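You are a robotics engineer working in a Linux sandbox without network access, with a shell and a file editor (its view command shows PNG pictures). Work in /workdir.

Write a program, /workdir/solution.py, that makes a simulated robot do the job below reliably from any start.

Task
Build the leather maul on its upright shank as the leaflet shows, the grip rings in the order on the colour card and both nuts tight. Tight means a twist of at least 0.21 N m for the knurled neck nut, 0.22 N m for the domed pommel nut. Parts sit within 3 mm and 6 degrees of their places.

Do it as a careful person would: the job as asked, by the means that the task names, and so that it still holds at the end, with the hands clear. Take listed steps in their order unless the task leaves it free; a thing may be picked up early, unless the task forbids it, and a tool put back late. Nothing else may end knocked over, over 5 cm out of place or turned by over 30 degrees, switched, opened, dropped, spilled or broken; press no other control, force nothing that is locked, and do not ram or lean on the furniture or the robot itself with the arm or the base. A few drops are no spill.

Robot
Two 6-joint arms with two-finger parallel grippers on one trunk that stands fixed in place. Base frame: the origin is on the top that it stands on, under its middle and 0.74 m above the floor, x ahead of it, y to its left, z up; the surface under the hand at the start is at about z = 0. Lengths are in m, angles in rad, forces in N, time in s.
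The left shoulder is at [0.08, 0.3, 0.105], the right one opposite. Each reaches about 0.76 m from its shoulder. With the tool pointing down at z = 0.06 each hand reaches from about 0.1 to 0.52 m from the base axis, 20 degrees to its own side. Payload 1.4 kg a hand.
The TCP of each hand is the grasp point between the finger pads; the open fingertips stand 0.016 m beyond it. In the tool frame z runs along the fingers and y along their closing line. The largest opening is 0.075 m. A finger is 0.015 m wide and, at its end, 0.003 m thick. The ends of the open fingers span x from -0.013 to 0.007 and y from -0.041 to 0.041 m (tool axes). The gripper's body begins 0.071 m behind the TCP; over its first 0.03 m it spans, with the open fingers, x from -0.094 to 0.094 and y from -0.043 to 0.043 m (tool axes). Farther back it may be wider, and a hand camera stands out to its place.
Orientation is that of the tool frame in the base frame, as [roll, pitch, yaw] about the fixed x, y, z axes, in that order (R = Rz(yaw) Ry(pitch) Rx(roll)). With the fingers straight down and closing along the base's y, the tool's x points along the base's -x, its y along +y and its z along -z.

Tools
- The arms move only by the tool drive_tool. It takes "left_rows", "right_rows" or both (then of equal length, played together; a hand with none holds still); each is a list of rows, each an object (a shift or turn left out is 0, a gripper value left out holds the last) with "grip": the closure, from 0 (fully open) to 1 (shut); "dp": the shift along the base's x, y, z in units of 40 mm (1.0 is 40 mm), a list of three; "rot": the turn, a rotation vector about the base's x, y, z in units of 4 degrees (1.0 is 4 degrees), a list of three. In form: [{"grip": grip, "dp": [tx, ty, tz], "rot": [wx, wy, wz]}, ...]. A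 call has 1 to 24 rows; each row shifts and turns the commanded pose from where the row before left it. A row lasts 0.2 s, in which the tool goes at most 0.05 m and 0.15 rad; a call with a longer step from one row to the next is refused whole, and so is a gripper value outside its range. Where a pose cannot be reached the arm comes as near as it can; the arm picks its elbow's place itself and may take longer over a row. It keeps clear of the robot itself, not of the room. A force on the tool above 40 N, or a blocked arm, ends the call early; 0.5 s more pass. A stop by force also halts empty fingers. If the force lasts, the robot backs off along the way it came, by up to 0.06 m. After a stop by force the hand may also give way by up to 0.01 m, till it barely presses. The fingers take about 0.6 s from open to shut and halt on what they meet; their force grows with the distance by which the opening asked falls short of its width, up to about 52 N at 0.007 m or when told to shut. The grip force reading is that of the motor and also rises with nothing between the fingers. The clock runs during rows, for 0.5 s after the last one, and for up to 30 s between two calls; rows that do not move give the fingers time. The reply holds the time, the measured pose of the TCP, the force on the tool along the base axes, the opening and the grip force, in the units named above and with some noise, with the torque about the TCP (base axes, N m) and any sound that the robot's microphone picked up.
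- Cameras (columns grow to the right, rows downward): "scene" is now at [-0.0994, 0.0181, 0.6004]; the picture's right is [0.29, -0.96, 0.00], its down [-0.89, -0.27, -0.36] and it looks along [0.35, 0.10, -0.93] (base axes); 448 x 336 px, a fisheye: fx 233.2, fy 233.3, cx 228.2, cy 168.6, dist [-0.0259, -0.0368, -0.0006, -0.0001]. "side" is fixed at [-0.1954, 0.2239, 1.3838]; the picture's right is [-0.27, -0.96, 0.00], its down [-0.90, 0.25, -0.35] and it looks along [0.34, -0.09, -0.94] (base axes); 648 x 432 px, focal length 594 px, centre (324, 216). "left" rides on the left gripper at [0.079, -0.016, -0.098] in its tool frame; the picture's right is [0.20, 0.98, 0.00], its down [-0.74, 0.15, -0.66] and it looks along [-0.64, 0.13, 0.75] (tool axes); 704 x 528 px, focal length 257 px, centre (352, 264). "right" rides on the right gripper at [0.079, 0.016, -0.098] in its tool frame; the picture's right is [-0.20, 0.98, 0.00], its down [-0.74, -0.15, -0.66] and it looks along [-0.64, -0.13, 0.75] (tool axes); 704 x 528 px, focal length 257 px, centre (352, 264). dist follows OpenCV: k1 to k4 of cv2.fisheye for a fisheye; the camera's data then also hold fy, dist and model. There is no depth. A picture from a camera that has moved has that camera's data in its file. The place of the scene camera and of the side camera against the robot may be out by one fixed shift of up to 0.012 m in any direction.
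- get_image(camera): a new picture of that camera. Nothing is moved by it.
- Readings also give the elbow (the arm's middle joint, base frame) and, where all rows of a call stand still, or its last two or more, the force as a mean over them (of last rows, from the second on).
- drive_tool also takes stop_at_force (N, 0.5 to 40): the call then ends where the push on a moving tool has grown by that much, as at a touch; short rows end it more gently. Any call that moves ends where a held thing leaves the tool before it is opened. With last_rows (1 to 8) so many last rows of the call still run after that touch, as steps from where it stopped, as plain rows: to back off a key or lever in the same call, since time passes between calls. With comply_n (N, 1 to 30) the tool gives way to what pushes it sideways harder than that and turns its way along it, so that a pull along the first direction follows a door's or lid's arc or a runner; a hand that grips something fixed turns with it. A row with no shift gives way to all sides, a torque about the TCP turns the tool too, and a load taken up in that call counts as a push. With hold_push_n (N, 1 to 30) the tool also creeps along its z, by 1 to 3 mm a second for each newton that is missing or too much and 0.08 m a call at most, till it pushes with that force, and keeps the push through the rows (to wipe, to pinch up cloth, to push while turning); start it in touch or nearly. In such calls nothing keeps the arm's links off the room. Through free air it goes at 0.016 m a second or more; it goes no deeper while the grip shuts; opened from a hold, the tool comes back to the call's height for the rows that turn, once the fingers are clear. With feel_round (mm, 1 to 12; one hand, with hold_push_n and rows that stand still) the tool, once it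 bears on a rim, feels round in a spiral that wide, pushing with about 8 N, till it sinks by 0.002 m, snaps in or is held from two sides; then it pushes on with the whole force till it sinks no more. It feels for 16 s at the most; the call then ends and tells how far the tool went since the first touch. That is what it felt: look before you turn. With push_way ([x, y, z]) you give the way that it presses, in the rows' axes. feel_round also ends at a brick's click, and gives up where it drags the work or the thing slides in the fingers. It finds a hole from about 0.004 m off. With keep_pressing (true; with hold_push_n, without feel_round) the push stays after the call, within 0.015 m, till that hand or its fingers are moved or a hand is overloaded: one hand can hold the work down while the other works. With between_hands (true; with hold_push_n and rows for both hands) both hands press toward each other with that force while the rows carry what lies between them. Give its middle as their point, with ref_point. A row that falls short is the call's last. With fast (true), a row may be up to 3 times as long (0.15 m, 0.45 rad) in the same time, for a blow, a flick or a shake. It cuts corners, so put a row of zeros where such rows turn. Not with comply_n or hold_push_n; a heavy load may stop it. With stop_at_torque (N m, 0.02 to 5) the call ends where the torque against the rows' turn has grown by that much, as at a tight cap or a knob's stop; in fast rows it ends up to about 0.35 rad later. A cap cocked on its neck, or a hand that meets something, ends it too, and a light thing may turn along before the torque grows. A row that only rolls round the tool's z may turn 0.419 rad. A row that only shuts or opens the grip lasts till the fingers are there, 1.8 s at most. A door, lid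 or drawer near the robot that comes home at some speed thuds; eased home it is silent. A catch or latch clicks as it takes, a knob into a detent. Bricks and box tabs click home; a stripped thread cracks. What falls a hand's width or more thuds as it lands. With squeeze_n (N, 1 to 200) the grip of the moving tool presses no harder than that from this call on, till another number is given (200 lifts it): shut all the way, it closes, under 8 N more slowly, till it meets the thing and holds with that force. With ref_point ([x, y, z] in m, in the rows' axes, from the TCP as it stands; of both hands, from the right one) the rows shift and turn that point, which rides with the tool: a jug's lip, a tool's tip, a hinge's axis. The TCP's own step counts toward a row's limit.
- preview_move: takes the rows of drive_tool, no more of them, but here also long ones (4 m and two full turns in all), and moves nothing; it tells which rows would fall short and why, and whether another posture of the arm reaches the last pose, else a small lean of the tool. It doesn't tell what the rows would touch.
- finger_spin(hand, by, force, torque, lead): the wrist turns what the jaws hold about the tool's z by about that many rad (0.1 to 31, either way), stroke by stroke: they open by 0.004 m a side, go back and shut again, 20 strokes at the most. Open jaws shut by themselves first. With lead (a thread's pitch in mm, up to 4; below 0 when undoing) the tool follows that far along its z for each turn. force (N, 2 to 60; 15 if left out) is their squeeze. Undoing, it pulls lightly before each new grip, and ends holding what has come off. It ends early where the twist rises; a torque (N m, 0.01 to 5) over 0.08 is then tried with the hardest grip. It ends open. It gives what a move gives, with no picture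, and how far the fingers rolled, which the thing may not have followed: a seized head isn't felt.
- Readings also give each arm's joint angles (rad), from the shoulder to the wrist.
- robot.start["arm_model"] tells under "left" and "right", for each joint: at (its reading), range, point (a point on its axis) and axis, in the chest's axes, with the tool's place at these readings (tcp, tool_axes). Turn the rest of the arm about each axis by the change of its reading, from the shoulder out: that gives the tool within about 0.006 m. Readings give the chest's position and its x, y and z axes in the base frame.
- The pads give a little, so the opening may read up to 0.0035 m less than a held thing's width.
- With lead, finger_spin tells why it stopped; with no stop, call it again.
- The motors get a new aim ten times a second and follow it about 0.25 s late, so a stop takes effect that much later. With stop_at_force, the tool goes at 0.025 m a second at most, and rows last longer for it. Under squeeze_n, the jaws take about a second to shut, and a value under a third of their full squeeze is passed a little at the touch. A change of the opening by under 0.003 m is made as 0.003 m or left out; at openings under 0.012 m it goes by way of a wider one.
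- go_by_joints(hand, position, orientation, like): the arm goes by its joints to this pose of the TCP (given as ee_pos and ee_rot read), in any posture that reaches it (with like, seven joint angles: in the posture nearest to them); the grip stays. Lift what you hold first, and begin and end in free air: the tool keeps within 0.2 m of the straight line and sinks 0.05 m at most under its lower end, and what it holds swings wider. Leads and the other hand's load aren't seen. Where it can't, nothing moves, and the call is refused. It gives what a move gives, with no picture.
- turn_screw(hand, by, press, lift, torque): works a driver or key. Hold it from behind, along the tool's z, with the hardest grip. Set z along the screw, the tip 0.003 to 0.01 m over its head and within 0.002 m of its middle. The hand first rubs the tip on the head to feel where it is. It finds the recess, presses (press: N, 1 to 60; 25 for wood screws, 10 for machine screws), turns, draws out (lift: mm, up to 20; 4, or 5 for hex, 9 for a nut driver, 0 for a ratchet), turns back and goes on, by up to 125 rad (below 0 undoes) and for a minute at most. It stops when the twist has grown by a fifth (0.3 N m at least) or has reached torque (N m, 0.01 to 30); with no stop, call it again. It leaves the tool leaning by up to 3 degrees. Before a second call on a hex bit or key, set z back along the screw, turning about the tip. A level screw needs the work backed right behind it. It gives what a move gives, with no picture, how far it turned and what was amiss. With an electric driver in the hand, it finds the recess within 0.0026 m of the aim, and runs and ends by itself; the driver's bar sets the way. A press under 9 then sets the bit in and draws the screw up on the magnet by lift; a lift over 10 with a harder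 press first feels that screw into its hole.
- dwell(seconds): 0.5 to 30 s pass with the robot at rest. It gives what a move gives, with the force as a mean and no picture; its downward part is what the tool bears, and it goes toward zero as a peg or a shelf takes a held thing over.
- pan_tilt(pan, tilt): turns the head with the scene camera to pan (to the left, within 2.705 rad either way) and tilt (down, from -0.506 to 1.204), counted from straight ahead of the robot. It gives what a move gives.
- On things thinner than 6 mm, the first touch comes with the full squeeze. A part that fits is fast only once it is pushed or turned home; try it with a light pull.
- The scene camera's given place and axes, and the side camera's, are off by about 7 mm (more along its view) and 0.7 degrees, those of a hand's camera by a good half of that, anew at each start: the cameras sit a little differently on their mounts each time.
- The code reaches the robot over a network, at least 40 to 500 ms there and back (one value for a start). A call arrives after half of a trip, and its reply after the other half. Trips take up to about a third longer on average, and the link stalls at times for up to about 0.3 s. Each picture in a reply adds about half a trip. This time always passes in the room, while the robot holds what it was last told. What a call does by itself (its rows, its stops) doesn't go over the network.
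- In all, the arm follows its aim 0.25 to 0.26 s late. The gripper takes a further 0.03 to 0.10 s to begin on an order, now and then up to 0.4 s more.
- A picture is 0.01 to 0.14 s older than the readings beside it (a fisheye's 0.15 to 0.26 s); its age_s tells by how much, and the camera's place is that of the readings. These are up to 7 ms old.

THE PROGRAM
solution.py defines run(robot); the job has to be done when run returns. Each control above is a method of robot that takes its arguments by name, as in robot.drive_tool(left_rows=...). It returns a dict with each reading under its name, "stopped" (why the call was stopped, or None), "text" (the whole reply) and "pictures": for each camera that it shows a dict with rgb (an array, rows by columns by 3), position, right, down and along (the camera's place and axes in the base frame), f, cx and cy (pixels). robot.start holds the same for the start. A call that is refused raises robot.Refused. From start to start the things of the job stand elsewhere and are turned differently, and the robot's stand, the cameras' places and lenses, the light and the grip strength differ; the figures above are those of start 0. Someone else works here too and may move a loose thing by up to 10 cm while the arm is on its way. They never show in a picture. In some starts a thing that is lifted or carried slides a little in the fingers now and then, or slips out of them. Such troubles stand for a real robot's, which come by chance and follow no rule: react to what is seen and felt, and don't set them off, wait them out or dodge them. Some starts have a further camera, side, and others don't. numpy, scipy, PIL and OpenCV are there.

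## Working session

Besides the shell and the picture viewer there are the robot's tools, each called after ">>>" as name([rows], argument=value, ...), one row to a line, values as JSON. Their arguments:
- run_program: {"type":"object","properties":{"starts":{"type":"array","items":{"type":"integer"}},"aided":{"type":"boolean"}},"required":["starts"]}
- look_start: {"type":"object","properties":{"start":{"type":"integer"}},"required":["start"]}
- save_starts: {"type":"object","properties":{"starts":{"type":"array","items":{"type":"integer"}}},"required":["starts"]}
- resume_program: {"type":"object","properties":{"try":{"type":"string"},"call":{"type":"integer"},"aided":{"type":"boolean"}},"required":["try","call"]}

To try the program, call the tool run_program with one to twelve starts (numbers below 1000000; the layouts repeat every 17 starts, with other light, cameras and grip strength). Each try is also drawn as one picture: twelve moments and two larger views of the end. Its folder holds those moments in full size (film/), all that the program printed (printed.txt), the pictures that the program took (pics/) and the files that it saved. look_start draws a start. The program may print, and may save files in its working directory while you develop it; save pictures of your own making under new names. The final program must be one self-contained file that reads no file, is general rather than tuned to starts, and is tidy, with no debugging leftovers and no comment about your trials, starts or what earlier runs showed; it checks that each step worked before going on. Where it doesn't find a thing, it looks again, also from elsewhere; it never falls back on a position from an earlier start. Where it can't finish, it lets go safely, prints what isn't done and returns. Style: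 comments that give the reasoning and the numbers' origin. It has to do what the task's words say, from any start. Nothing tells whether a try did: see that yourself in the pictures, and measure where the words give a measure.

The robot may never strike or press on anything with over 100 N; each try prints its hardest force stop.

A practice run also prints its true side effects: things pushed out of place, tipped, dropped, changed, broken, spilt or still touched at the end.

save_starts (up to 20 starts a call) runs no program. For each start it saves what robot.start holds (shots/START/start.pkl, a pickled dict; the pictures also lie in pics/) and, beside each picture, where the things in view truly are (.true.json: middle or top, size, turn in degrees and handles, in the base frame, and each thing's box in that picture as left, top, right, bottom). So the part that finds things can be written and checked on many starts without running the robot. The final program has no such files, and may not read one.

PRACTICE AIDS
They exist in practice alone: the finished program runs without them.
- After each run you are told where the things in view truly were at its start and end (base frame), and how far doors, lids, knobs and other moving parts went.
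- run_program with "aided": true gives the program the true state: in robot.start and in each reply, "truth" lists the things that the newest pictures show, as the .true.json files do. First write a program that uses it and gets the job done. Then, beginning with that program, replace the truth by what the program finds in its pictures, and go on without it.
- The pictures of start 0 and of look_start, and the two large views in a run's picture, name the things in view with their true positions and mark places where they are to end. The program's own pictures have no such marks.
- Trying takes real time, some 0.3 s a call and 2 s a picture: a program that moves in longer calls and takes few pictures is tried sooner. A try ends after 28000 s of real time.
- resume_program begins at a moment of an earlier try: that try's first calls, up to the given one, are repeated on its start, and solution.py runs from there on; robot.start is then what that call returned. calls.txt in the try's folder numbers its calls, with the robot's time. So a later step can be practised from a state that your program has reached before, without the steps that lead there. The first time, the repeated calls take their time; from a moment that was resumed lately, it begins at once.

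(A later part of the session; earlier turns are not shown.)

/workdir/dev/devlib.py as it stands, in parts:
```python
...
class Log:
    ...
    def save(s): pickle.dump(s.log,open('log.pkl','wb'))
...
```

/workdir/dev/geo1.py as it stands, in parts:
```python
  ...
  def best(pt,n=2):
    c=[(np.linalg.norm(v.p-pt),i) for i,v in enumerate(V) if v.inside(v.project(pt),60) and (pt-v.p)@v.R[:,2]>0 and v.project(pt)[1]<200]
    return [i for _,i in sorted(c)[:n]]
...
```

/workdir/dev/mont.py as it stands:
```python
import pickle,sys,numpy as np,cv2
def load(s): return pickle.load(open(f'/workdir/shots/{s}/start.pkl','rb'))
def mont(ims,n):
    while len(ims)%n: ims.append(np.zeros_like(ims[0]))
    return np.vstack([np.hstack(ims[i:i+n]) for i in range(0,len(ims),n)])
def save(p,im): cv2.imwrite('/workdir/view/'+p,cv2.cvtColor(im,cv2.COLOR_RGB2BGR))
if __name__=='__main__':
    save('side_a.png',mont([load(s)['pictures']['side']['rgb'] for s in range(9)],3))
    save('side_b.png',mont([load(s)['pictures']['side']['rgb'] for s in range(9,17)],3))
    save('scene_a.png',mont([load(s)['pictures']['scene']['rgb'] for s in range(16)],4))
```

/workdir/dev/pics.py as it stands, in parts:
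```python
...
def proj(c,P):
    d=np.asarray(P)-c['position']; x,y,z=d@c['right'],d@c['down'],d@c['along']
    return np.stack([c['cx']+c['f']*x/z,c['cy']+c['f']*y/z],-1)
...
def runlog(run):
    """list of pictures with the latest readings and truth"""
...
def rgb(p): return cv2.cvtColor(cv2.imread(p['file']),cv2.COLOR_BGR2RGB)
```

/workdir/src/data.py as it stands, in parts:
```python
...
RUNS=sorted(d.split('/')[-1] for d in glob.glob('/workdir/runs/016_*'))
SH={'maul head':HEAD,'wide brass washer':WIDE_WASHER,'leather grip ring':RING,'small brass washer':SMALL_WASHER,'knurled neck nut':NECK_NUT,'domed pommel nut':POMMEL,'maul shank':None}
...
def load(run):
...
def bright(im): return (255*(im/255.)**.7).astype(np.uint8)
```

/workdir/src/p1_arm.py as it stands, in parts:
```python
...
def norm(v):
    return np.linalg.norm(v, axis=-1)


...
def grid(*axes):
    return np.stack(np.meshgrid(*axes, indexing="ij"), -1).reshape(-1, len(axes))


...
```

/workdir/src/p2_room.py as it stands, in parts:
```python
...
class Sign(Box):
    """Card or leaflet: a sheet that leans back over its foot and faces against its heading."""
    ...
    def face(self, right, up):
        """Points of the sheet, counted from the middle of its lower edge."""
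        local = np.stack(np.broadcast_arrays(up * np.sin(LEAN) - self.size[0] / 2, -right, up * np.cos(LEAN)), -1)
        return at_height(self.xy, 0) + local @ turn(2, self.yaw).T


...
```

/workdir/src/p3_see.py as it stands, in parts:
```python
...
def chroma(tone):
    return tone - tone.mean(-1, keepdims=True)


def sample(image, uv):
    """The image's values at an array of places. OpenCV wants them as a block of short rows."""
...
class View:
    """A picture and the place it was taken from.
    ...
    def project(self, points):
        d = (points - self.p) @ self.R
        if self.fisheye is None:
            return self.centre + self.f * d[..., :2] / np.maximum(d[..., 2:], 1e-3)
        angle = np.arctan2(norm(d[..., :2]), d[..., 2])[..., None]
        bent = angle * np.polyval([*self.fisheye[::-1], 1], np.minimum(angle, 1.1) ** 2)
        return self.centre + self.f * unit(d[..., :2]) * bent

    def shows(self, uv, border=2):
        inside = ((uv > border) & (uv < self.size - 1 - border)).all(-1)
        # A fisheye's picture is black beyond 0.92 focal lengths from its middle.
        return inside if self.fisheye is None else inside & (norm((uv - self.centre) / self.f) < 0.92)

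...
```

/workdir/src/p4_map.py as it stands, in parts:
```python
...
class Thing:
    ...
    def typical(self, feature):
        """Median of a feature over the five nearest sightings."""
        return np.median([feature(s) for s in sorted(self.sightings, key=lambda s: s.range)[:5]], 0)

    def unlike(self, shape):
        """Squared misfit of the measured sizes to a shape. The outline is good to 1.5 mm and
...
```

```bash
cd /workdir/src; export OMP_NUM_THREADS=1; cat > t12.py <<'EOF'
from data import *
from p4_map import *
M=pickle.load(open('/tmp/maps.pkl','rb'))
import collections
R=collections.defaultdict(list)
for run in RUNS:
    for th,tr in M[run][1]:
        b=[s.bore for s in th.sightings if s.bore]; c=th.typical(lambda s:s.colour)
        R[tr['name']].append(f"{run[-3:]} n{len(th.sightings):2d} r {th.typical(lambda s:s.radius)*1e3:.1f} holed {len(b)/len(th.sightings):.2f} bore {np.median(b)*1e3 if b else 0:.1f} col {chroma(c)} {c.mean():.2f} {''.join(s.shape.name[0] for s in th.sightings)} cost {th.unlike(SH[tr['name']]):.1f}")
for k,v in R.items():
    print(k); print('\n'.join('  '+x for x in (v if 'ring' not in k else v[:27])))
ims=[]
for run in RUNS:
    start,P,T=load(run); m=M[run][2]; A={a.hand:a for a in m.arms}; t=[t for t in T if t['name']=='colour card']
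    if not t: continue
    card=Sign(t[0]['centre'][:2],(t[0]['yaw']+90)*DEG,CARD_SIZE); best=[]
    for p in P[3:]:
        v=View(p,A[p['cam']],m.table_colour); uv=v.project(card.face(np.array([0,0]),np.array([.02,.14])))
        if v.shows(uv).all() and (card.face(0,.08)-v.p)@v.R[:,2]>.05: best.append((norm(uv[0]-uv[1]),v,p))
    for l,v,p in sorted(best,key=lambda b:-b[0])[:2]:
        g=grid(np.arange(.165,-.01,-.001),np.arange(-.11,.11,.001)); im=sample(bright(p['rgb']),v.project(card.face(g[:,1],g[:,0]))).reshape(-1,220,3); ims.append(im)
save('a.png',mont(ims,6))
EOF
python3 t12.py
```

```text
knurled neck nut
  102 n 8 r 14.7 holed 1.00 bore 5.9 col [ 0.06 -0.1   0.04] 0.59 rrrrwrwr cost 1.5
  103 n 4 r 21.2 holed 1.00 bore 5.9 col [ 0.04 -0.02 -0.02] -0.48 rwww cost 11.1
  106 n 7 r 14.4 holed 1.00 bore 6.0 col [ 0.08 -0.11  0.03] 0.71 rrrrrrr cost 2.1
  107 n 3 r 15.3 holed 1.00 bore 5.6 col [ 0.13 -0.09 -0.05] 0.19 rrr cost 0.4
  110 n 2 r 19.1 holed 1.00 bore 5.8 col [ 0.16 -0.08 -0.08] 0.08 rw cost 3.6
  112 n 8 r 14.7 holed 1.00 bore 5.6 col [ 0.14 -0.1  -0.04] 0.45 rrwrrrrr cost 1.1
  115 n 2 r 20.2 holed 1.00 bore 6.1 col [ 0.09 -0.05 -0.05] -0.40 ww cost 7.2
  116 n 5 r 15.7 holed 1.00 bore 6.1 col [ 0.14 -0.1  -0.04] 0.10 rrrww cost 0.8
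  118 n 3 r 17.1 holed 0.67 bore 5.7 col [ 0.15 -0.11 -0.04] 0.10 pwr cost 1.7
leather grip ring
  102 n 7 r 15.5 holed 0.86 bore 4.3 col [ 0.57 -0.17 -0.4 ] -1.32 rrrrrrr cost 0.7
  102 n 9 r 15.8 holed 1.00 bore 4.2 col [-1.01  0.39  0.63] -0.39 rrrrrrrrr cost 0.0
  102 n 4 r 14.9 holed 1.00 bore 4.3 col [-0.91  0.34  0.57] -0.56 rrrr cost 0.6
  102 n 9 r 16.2 holed 0.89 bore 4.3 col [ 0.34 -0.03 -0.31] 0.08 rprrrrrrr cost 0.5
  102 n 5 r 15.8 holed 1.00 bore 4.3 col [ 0.56 -0.19 -0.37] -0.94 wrwrr cost 0.1
  102 n 5 r 15.2 holed 0.80 bore 4.4 col [ 0.14 -0.1  -0.04] -1.14 rrrrr cost 1.2
  102 n 3 r 15.8 holed 1.00 bore 4.3 col [ 0.58 -0.17 -0.42] -0.80 rrr cost 0.1
  102 n 6 r 15.8 holed 0.83 bore 4.2 col [ 0.98 -0.16 -0.82] -0.49 rwrrrw cost 0.7
  102 n 5 r 16.2 holed 0.80 bore 4.3 col [ 0.42 -0.02 -0.4 ] -0.14 rwrwr cost 0.8
  103 n 8 r 15.2 holed 1.00 bore 4.3 col [ 0.14 -0.12 -0.02] -1.11 rrrrrrrr cost 0.3
  103 n 7 r 15.2 holed 0.71 bore 4.3 col [ 0.49 -0.18 -0.31] -1.01 wrrrrrr cost 1.4
  103 n 7 r 15.4 holed 0.86 bore 4.2 col [ 0.47 -0.18 -0.29] -0.91 wrrwrrr cost 0.7
  103 n 5 r 15.2 holed 1.00 bore 4.2 col [ 0.54 -0.17 -0.37] -0.70 wrrrr cost 0.3
  103 n 5 r 15.4 holed 1.00 bore 4.0 col [-0.94  0.35  0.59] -0.38 wrwrr cost 0.3
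  103 n 7 r 15.5 holed 0.86 bore 4.0 col [-0.81  0.29  0.52] -0.30 wwpwrrr cost 0.8
  103 n 9 r 16.2 holed 1.00 bore 4.1 col [ 0.41 -0.05 -0.37] 0.13 wrwrwrwrr cost 0.0
  103 n 8 r 16.2 holed 0.75 bore 4.1 col [ 0.41 -0.04 -0.37] 0.14 wrwrwrrr cost 1.0
  103 n 4 r 17.0 holed 1.00 bore 4.0 col [ 1.04 -0.13 -0.9 ] -0.43 wrwr cost 0.5
  106 n 4 r 15.1 holed 0.25 bore 4.3 col [ 0.12 -0.09 -0.03] -1.02 rwrp cost 3.4
  106 n 8 r 15.1 holed 1.00 bore 4.2 col [-0.91  0.34  0.57] -0.65 rrrrrrrr cost 0.3
  106 n 9 r 15.5 holed 0.78 bore 4.3 col [-0.95  0.34  0.61] -0.54 rwrrrrrrr cost 1.1
  106 n 8 r 15.7 holed 0.88 bore 4.3 col [ 0.56 -0.18 -0.38] -0.75 rwrrrrrr cost 0.6
  106 n 8 r 15.5 holed 0.62 bore 4.3 col [ 0.55 -0.19 -0.36] -0.79 wrwrrrrr cost 1.6
  106 n 7 r 16.2 holed 1.00 bore 4.2 col [ 0.36 -0.05 -0.31] 0.11 wrrrrrr cost 0.0
  106 n 6 r 16.4 holed 1.00 bore 4.3 col [ 0.42 -0.04 -0.38] 0.14 wrrwwr cost 0.1
  106 n 3 r 15.6 holed 1.00 bore 4.4 col [ 0.99 -0.2  -0.79] -0.53 wrr cost 0.2
  106 n 3 r 15.3 holed 1.00 bore 4.1 col [ 0.55 -0.2  -0.35] -0.74 rrr cost 0.3
small brass washer
  102 n 2 r 14.8 holed 1.00 bore 4.0 col [ 0.48  0.12 -0.6 ] -0.02 rr cost 0.7
  103 n 8 r 14.7 holed 0.88 bore 4.0 col [ 0.62  0.11 -0.73] -0.16 rrrrrrrr cost 1.4
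  106 n 7 r 15.2 holed 0.71 bore 4.0 col [ 0.22 -0.01 -0.21] 0.47 rrrrrrr cost 1.5
  107 n 6 r 14.7 holed 0.83 bore 4.0 col [ 0.42  0.07 -0.49] 0.30 rrrrrr cost 1.5
  110 n 4 r 14.9 holed 1.00 bore 4.2 col [ 0.43  0.11 -0.54] -0.10 rrrr cost 0.6
  112 n 8 r 14.4 holed 0.88 bore 4.0 col [ 0.62  0.1  -0.71] -0.14 rrrprrrr cost 1.7
  115 n 2 r 14.4 holed 1.00 bore 4.4 col [ 0.54  0.12 -0.66] -0.43 rr cost 1.1
  116 n 6 r 15.3 holed 1.00 bore 4.0 col [ 0.43  0.09 -0.52] 0.46 wrrrrr cost 0.3
  118 n 4 r 14.2 holed 1.00 bore 4.2 col [ 0.6   0.09 -0.7 ] -0.22 rrrr cost 1.4
domed pommel nut
  102 n 5 r 18.0 holed 0.00 bore 0.0 col [ 0.57  0.14 -0.7 ] -0.44 ppppp cost 0.0
  103 n 7 r 17.7 holed 0.00 bore 0.0 col [ 0.59  0.12 -0.72] -0.24 ppppppp cost 0.0
  106 n 3 r 17.6 holed 0.00 bore 0.0 col [ 0.53  0.11 -0.65] -0.37 ppp cost 0.1
  107 n 5 r 17.9 holed 0.00 bore 0.0 col [ 0.59  0.14 -0.73] -0.37 ppppp cost 0.0
  110 n 4 r 18.4 holed 0.00 bore 0.0 col [ 0.6   0.14 -0.74] -0.31 wppp cost 0.1
  112 n 6 r 18.2 holed 0.00 bore 0.0 col [ 0.57  0.12 -0.69] -0.33 pppwpp cost 0.0
  115 n 5 r 17.2 holed 0.00 bore 0.0 col [ 0.56  0.13 -0.7 ] -0.41 ppppr cost 0.3
  116 n10 r 18.0 holed 0.00 bore 0.0 col [ 0.62  0.11 -0.73] -0.23 pprpppppwp cost 0.0
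  118 n 2 r 17.9 holed 0.00 bore 0.0 col [ 0.57  0.14 -0.71] -0.61 pp cost 0.0
maul head
  102 n 5 r 28.5 holed 1.00 bore 6.1 col [ 0.15 -0.06 -0.09] 0.40 hhhhh cost 20.1
  103 n 3 r 28.3 holed 1.00 bore 5.7 col [ 0.16 -0.06 -0.09] 0.18 hhh cost 20.6
  106 n 4 r 28.3 holed 1.00 bore 6.2 col [ 0.13 -0.06 -0.07] 0.45 hhhh cost 20.0
  107 n 6 r 28.3 holed 1.00 bore 5.9 col [ 0.16 -0.06 -0.1 ] 0.46 hhhhhh cost 20.3
  110 n 1 r 28.6 holed 1.00 bore 6.0 col [ 0.15 -0.07 -0.08] 0.59 h cost 20.3
  112 n 5 r 28.5 holed 1.00 bore 5.6 col [ 0.16 -0.07 -0.09] 0.58 hhhhh cost 21.1
  115 n 2 r 28.3 holed 1.00 bore 6.2 col [ 0.16 -0.07 -0.09] 0.47 hh cost 20.0
  116 n 2 r 28.3 holed 1.00 bore 6.0 col [ 0.16 -0.07 -0.09] 0.58 hh cost 20.2
  118 n 2 r 28.3 holed 1.00 bore 6.1 col [ 0.16 -0.05 -0.1 ] 0.12 hh cost 20.1
wide brass washer
  102 n 1 r 21.5 holed 1.00 bore 5.7 col [ 0.59  0.09 -0.68] -0.29 w cost 1.3
  103 n 6 r 22.8 holed 1.00 bore 6.0 col [ 0.56  0.1  -0.67] -0.02 wwwwww cost 0.0
  106 n 7 r 23.1 holed 1.00 bore 6.1 col [ 0.63  0.1  -0.74] -0.28 wwwwwww cost 0.1
  107 n 5 r 22.8 holed 1.00 bore 6.0 col [ 0.57  0.1  -0.67] 0.03 wwwww cost 0.0
  110 n 3 r 22.8 holed 1.00 bore 6.3 col [ 0.47  0.12 -0.59] 0.27 www cost 0.2
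  112 n 8 r 22.6 holed 0.88 bore 6.0 col [ 0.64  0.11 -0.75] -0.14 wwwwwwww cost 0.6
  115 n10 r 22.8 holed 1.00 bore 6.0 col [ 0.59  0.1  -0.69] -0.07 wwwwwwwwww cost 0.0
  116 n 2 r 22.3 holed 1.00 bore 6.0 col [ 0.49  0.09 -0.58] 0.01 ww cost 0.2
  118 n 9 r 22.8 holed 1.00 bore 6.0 col [ 0.62  0.11 -0.73] -0.20 wwwwwwwww cost 0.0
```

View /workdir/view/a.png

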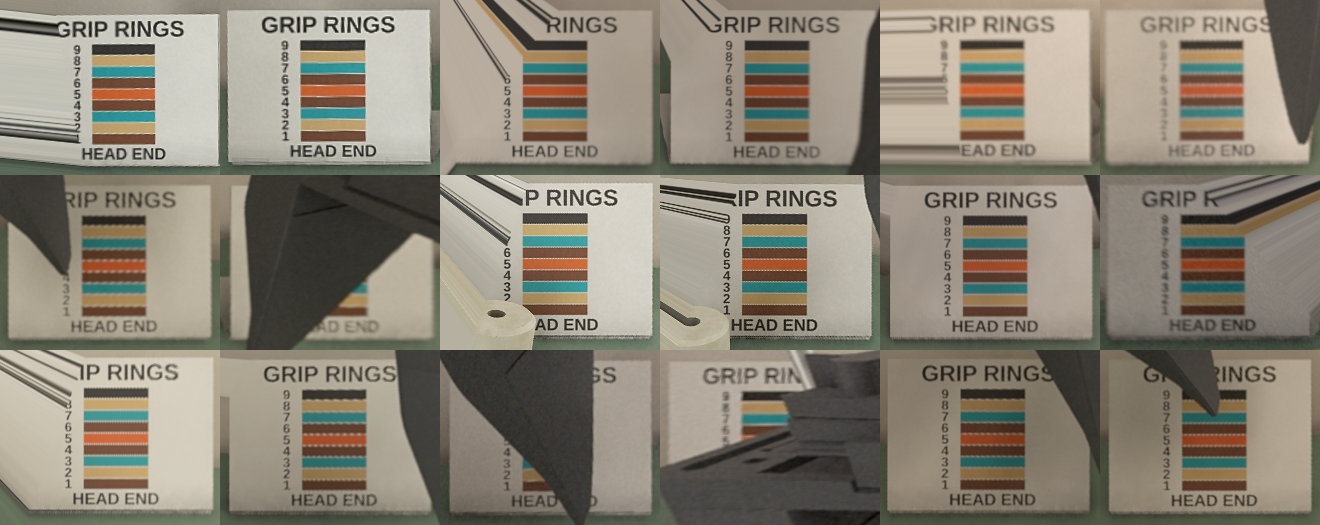

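```bash
cd /workdir; for i in 7 8 9 10 11; do echo "--- exp$i"; cat dev/exp$i.py; done; cut -c1-230 runs/010_start3/printed.txt | tail -12; cut -c1-230 runs/011_start3/printed.txt | tail -16
```

```text
--- exp7
from devlib import *
@logged
def run(robot):
    S=resume(robot,head=(9,9.)); S.show=lambda *a:0
    h='right'; pit=D(55); tool=np.array([0,0,.007]); c=np.array([.33,.01,.097]); y=D(104)
    ps,Rs=arc(S,h,c,tool,y,D(70),pit); S.drive(h,S.rows(ps,Rs))
    for sq in (12,20,30,40,200):
        y=D(70); S.settle(h,c-aim(y,pit)@tool,aim(y,pit),3,.001)
        S.drive(h,[{'grip':1}],squeeze_n=sq); print('SQ',sq,S.st[h+'_gripper_force'],S.st[h+'_finger_gap'])
        for k in range(6):
            ps,Rs=arc(S,h,c,tool,y,y-D(4),pit); y-=D(4); r=S.drive(h,S.rows(ps,Rs)); pp,RR=S.true(h); t1=r[h+'_wrist_torque'][2]
            lag=np.degrees(np.arctan2(RR[1,2],RR[0,2])-y); r2=robot.dwell(seconds=.5) if k==5 else r
            print(' lag %.1f'%lag,r[h+'_force'],r[h+'_wrist_torque'],r2[h+'_wrist_torque'][2],[(a[1]) for a in S.things('neck',S.look(h))] if k%2 else '')
        S.drive(h,[{'grip':.36}]); ps,Rs=arc(S,h,c,tool,y,D(70),pit); ps[0],Rs[0]=S.pose(h); S.drive(h,S.rows(ps,Rs)); r=S.look(h); print(S.things('neck',r),S.things('shank',r))
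--- exp8
from devlib import *
@logged
def run(robot):
    S=resume(robot,head=(9,9.)); sh=S.show; S.show=lambda *a:0
    h='right'; pit=D(55); tool=np.array([0,0,.007]); c=np.array([.33,.01,.097])
    for rep in range(6):
        y=D(70); S.settle(h,c-aim(y,pit)@tool,aim(y,pit),3,.001)
        S.drive(h,[{'grip':1}],squeeze_n=200); T=[]
        for k in range(4):
            ps,Rs=arc(S,h,c,tool,y,y-D(14),pit,step=.13 if rep<3 else .03); y-=D(14); r=S.drive(h,S.rows(ps,Rs)); T.append(r[h+'_wrist_torque'][2])
        S.drive(h,[{'grip':.36}]); ps,Rs=arc(S,h,c,tool,y,D(70),pit); ps[0],Rs[0]=S.pose(h); S.drive(h,S.rows(ps,Rs)); r=S.look(h); print(T,S.things('neck',r),S.things('shank',r))
    S.tline(h,c+[-.03,-.07,.03],aim(D(65),pit)); S.tgoto(h,[.25,-.2,.2],aim(D(20),D(30)),m=-.01)
    S.tgoto('left',[.25,.12,.22],aim(D(-47),D(40)),m=-.01)
    S.show=sh
    held=pick(S,h,(.345,-.192),.002,D(20),D(30),tool=np.array([0,0,.015]),openv=.3,squeeze=25)
    p,R=over(S,h,held,D(49),D(30),'neck'); S.look('left')
--- exp9
from devlib import *
@logged
def run(robot):
    S=resume(robot,head=(9,9.)); S.show=lambda *a:0
    h='right'; p,R=S.true(h); R=aim(D(49),D(30)); p=p+[.002,.001,-.002]; out=np.array([np.cos(D(49)),np.sin(D(49)),0]); side=np.cross(UP,out); B=np.array([out,side,UP])
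    def ring():
        r=S.look(h); return [(np.round((np.array(c)-[.33,.01,.216])@B.T*1e3,1),t) for c,y,t in S.things('ring',r) if c[2]>.1],[t for c,y,t in S.things('shank',r)]
    for a,b in [(0,0),(1,0),(-1,0),(0,1),(0,-1),(2,0),(-2,0),(0,2),(0,-2),(3,0),(-3,0)]:
        t=p+out*a/1e3+side*b/1e3
        for i in range(8):
            e=B@(S.true(h)[0]-t)
            if np.hypot(*e[:2])<.0005 and abs(e[2])<.0015: break
            S.tline(h,t,R)
        o=[(B@(S.true(h)[0]-p)*1e3).round(1)]
        for k in range(2):
            r=S.drive(h,[{'dp':[0,0,-.04]}]*5); o+=[(B@(S.true(h)[0]-p)*1e3).round(1),(B@r[h+'_force']).round(0)]
        print((a,b),*o,*ring())
        S.drive(h,[{'dp':[0,0,.1]}]*4)
    print(ring())
--- exp10
from devlib import *
@logged
def run(robot):
    S=resume(robot,head=(9,9.)); sh=S.show; S.show=lambda *a:0
    h='right'; p,R=S.true(h); R=aim(D(49),D(30)); p=p+[.002,.001,-.002]
    S.settle(h,p,R,6,.0007); S.drive(h,[{'dp':[0,0,-.04]}]*12); S.tline(h,p+[0,0,-.06],R,step=.008); S.drive(h,[{'grip':.3}]); S.tline(h,p+[-.04,-.045,-.03],R)
    S.tgoto('left',[.26,.16,.22],aim(D(-47),D(45)),m=-.01)
    held=pick(S,h,(.439,-.199),.002,D(15),D(30),tool=np.array([0,0,.015]),openv=.25,squeeze=30)
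    held=held+aim(0,D(30)).T@[-.0015,0,0]
    p,R=over(S,h,held,D(49),D(30),'pommel'); S.look('left'); c=np.array([.33,.01,.217])
    ps,Rs=arc(S,h,c,held,D(49),D(49+42),D(30)); S.drive(h,S.rows(ps,Rs)); R=aim(D(91),D(30)); S.settle(h,c-R@held,R,6,.0008); print(S.things('pommel',S.look(h)))
    S.show=sh
    for i in range(4):
        S.drive(h,[{'dp':[0,0,-.04]}]*2); S.show(h,c-R@held,R); print(S.things('pommel',S.look(h)))
    c[2]=.21
    for a,b in((91,70),(70,49),(49,28),(28,7)):
        ps,Rs=arc(S,h,c,held,D(a),D(b),D(30)); S.drive(h,S.rows(ps,Rs)); R=aim(D(b),D(30)); S.show(h,c-R@held,R); print(S.things('pommel',S.look(h)))
    S.look('left')
    for i in range(4):
        S.drive(h,[{'dp':[0,0,.04]}]*2); S.show(h,c-R@held,R); print(S.things('pommel',S.look(h)),S.things('shank',S.look(h)))
--- exp11
from devlib import *
@logged
def run(robot):
    S=resume(robot,head=(9,9.)); sh=S.show; S.show=lambda *a:0
    h='right'; p,R=S.true(h); t=S.things('pommel',S.look(h)); print(t,S.things('shank',S.look(h)))
    held=R.T@(np.array(t[0][0])-p); print('held',held*1e3)
    c=np.array([.33,.01,.226]); R=aim(D(79),D(30))
    ps,Rs=arc(S,h,c,held,D(49),D(79),D(30)); S.drive(h,S.rows(ps,Rs)); S.settle(h,c-R@held,R,6,.0008); print(S.things('pommel',S.look(h)))
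    S.show=sh
    for i in range(5):
        S.drive(h,[{'dp':[0,0,-.04]}]*2); S.show(h,c-R@held,R); print(S.things('pommel',S.look(h)))
    S.look('left')
    c[2]=.217
    for a,b in((79,59),(59,39),(39,19)):
        ps,Rs=arc(S,h,c,held,D(a),D(b),D(30)); S.drive(h,S.rows(ps,Rs)); R=aim(D(b),D(30)); S.show(h,c-R@held,R); print(S.things('pommel',S.look(h)))
    S.look('left')
    for i in range(4):
        S.drive(h,[{'dp':[0,0,.04]}]*2); S.show(h,c-R@held,R); print(S.things('pommel',S.look(h)),S.things('shank',S.look(h)))
336.9 (0.0323, 12.6) end [ 0.3 -0.7  1.5] [ 0.1  0.  -0.2] [-0.8, -2.6, -0.2] [-0.03, 0.02, 0.06] 0.0323 [([0.33, 0.01, 0.099], 10.0, 0)] [([0.33, 0.01, 0.099], -100.0, 0)] turn 110.0
350.0 (0.0323, 9.5) end [ 1.8 -0.6 -0.9] [ 0.2 -0.4  0.1] [0.9, -2.9, -0.2] [-0.05, -0.07, 0.07] 0.0323 [([0.33, 0.01, 0.099], -100.0, 0)] [([0.33, 0.01, 0.098], 151.0, 0)] turn 109.0
365.9 (0.0323, 15.3) end [ 0.  -0.3 -0.7] [0.2 0.1 0.6] [-0.7, -2.2, -0.1] [-0.01, -0.02, 0.07] 0.0323 [([0.33, 0.01, 0.098], 151.0, 0)] [([0.33, 0.01, 0.098], 42.0, 0)] turn 109.0
380.6 (0.0323, 9.2) end [ 0.5 -0.4 -1.2] [ 0.  -0.   0.6] [0.6, -1.8, 0.2] [-0.05, 0.05, 0.03] 0.032 [([0.33, 0.01, 0.098], 42.0, 0)] [([0.33, 0.01, 0.097], -66.0, 0)] turn 108.0
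393.6 (0.032, 11.1) end [ 1.5 -0.4  0.9] [ 0.  -0.6 -0.2] [1.4, -3.1, 0.2] [-0.01, 0.03, 0.05] 0.032 [([0.33, 0.01, 0.097], -66.0, 0)] [([0.33, 0.01, 0.097], -175.0, 0)] turn 109.0
408.0 (0.032, 11.2) end [ 1.5 -0.8 -0.5] [ 0.1 -0.1  0.6] [-1.8, -2.0, 0.1] [0.03, -0.03, 0.04] 0.032 [([0.33, 0.01, 0.096], -175.0, 0)] [([0.33, 0.01, 0.096], 75.0, 0)] turn 110.0
421.0 (0.032, 10.7) end [ 0.8 -0.4  0.4] [-0.1 -0.1 -0. ] [-1.2, -2.4, 0.5] [0.0, 0.0, 0.04] 0.032 [([0.33, 0.01, 0.096], 75.0, 0)] [([0.33, 0.01, 0.095], -36.0, 0)] turn 111.0
434.2 (0.0323, 13.3) end [ 0.1 -0.3  1.8] [-0.4 -0.1  0.1] [0.4, -2.7, -0.5] [-0.03, 0.04, 0.1] 0.032 [([0.33, 0.01, 0.095], -35.0, 0)] [([0.33, 0.01, 0.095], -126.0, 0)] turn 91.0
448.6 (0.0323, 13.1) end [ 1.2 -0.4  0.3] [0.2 0.1 0.7] [-0.2, -2.5, 0.2] [0.0, 0.03, 0.08] 0.0323 [([0.33, 0.01, 0.095], -126.0, 0)] [([0.33, 0.01, 0.095], -132.0, 0)] turn 6.0
461.7 (0.032, 9.9) end [ 1.7 -0.3  1. ] [ 0.2 -0.4 -0.4] [0.0, -2.8, -0.2] [-0.02, 0.02, 0.06] 0.0323 [([0.33, 0.01, 0.095], -131.0, 0)] [([0.33, 0.01, 0.095], -132.0, 0)] turn 1.0
476.3 (0.032, 14.5) end [ 2.  -0.8  1. ] [ 0.4 -0.3  0.5] [0.7, 0.1, 0.2] [-0.08, -0.01, 0.03] 0.0323 [([0.33, 0.01, 0.095], -132.0, 0)] [([0.33, 0.01, 0.095], -133.0, 0)] turn 1.0
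489.6 (0.032, 15.6) end [ 0.4 -0.3  1.5] [ 0.  -0.5  0.4] [0.4, -2.3, -0.6] [-0.04, 0.01, 0.09] 0.0323 [([0.33, 0.01, 0.095], -133.0, 0)] [([0.33, 0.01, 0.095], -133.0, 0)] turn 0.0
SQ 40 32.1 0.0317
 lag 1.1 [0.9, -1.2, 1.9] [0.04, 0.09, 0.2] 0.2 
 lag 1.3 [1.7, 0.4, 0.4] [0.0, 0.1, 0.28] 0.28 [-139.0]
 lag 1.6 [0.9, 0.6, 0.2] [-0.03, 0.01, 0.18] 0.18 
 lag 1.5 [2.3, 1.8, 0.3] [-0.05, -0.09, 0.3] 0.3 [-139.0]
 lag 1.8 [1.5, -0.1, 1.0] [0.0, 0.06, 0.29] 0.29 
 lag 1.5 [3.1, 0.8, 0.4] [0.05, 0.11, 0.46] 0.29 [-139.0]
[([0.33, 0.01, 0.095], -139.0, 0)] [([0.33, 0.01, 0.11], -91.0, 0)]
SQ 200 53.7 0.0314
 lag 2.0 [0.0, -2.5, 2.5] [-0.04, 0.05, 0.52] 0.52 
 lag 2.0 [0.6, -2.0, 1.5] [0.01, 0.09, 0.4] 0.4 [-141.0]
 lag 1.3 [2.0, 0.0, 1.3] [0.01, 0.1, 0.34] 0.34 
 lag 1.3 [1.7, 0.2, 1.1] [0.01, 0.11, 0.22] 0.22 [-141.0]
 lag 1.8 [1.5, -0.2, 1.5] [-0.02, 0.08, 0.32] 0.32 
 lag 2.1 [2.0, 0.9, 1.5] [0.03, 0.03, 0.4] 0.35 [-142.0]
[([0.33, 0.01, 0.095], -142.0, 0)] [([0.33, 0.01, 0.11], -91.0, 0)]
```

```bash
cd /workdir/dev; export OMP_NUM_THREADS=1; cat pics.py; python3 - <<'EOF'
from pics import *
for r in ('012_start3','014_start3','008_start3'):
    log,P=runlog(r); print(r,len(P),[(i,p['cam'][0]) for i,p in enumerate(P)][-24:])
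EOF
```

```text
import json,cv2,numpy as np,glob
from mont import *
def pic(run,name):
    d=glob.glob(f'/workdir/runs/{run}*')[0] if not str(run).startswith('/') else run
    c=json.load(open(f'{d}/pics/{name}.json'))
    c={k:(np.array(v) if isinstance(v,list) else v) for k,v in c.items()}
    c['rgb']=cv2.cvtColor(cv2.imread(f'{d}/pics/{name}.png'),cv2.COLOR_BGR2RGB)
    return c
def proj(c,P):
    d=np.asarray(P)-c['position']; x,y,z=d@c['right'],d@c['down'],d@c['along']
    return np.stack([c['cx']+c['f']*x/z,c['cy']+c['f']*y/z],-1)
import pickle,os
def runlog(run):
    """list of pictures with the latest readings and truth"""
    d=sorted(glob.glob(f'/workdir/runs/{run}_*'))[0]; log=pickle.load(open(d+'/log.pkl','rb'))
    files=sorted([f for f in glob.glob(d+'/pics/*.png') if not os.path.basename(f).startswith('000')],key=lambda f:int(os.path.basename(f).split('_')[0]))
    files=files[len(files)-sum(len(r['pictures']) for n,kw,r in log[1:]):]
    out=[]; st=log[0][2]
    for n,kw,r in log[1:]:
        if 'left_ee_pos' in r: st=r
        for cam,p in r['pictures'].items():
            f=files.pop(0); assert cam in f
            p=dict(p,cam=cam,file=f,st=st,truth=r.get('truth')); out.append(p)
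    return log,out
def rgb(p): return cv2.cvtColor(cv2.imread(p['file']),cv2.COLOR_BGR2RGB)Traceback (most recent call last):
  File "<stdin>", line 3, in <module>
  File "/workdir/dev/pics.py", line 15, in runlog
    d=sorted(glob.glob(f'/workdir/runs/{run}_*'))[0]; log=pickle.load(open(d+'/log.pkl','rb'))
      ~~~~~~~~~~~~~~~~~~~~~~~~~~~~~~~~~~~~~~~~~~~^^^
IndexError: list index out of range
```

```bash
cd /workdir/dev; export OMP_NUM_THREADS=1; python3 - <<'EOF'
from pics import *
ims=[]
for r in ('008','012','014','015'):
    log,P=runlog(r); L=[p for p in P if p['cam']=='left'][-3:]+[p for p in P if p['cam']=='right'][-1:]
    for p in L:
        p={k:(np.array(v) if isinstance(v,list) and k!='truth' else v) for k,v in p.items()}
        u=proj(p,[.33,.01,.2]); k=2.2; o=u-85
        im=cv2.warpAffine((255*(rgb(p)/255.)**.7).astype(np.uint8),np.array([[k,0,-o[0]*k],[0,k,-o[1]*k]]),(374,374),flags=cv2.INTER_CUBIC)[::-1,::-1].copy(); cv2.putText(im,r+p['cam'],(3,15),0,.5,(255,255,0)); ims.append(im)
save('a.png',mont(ims,4))
EOF
```

```text
(no output)
```

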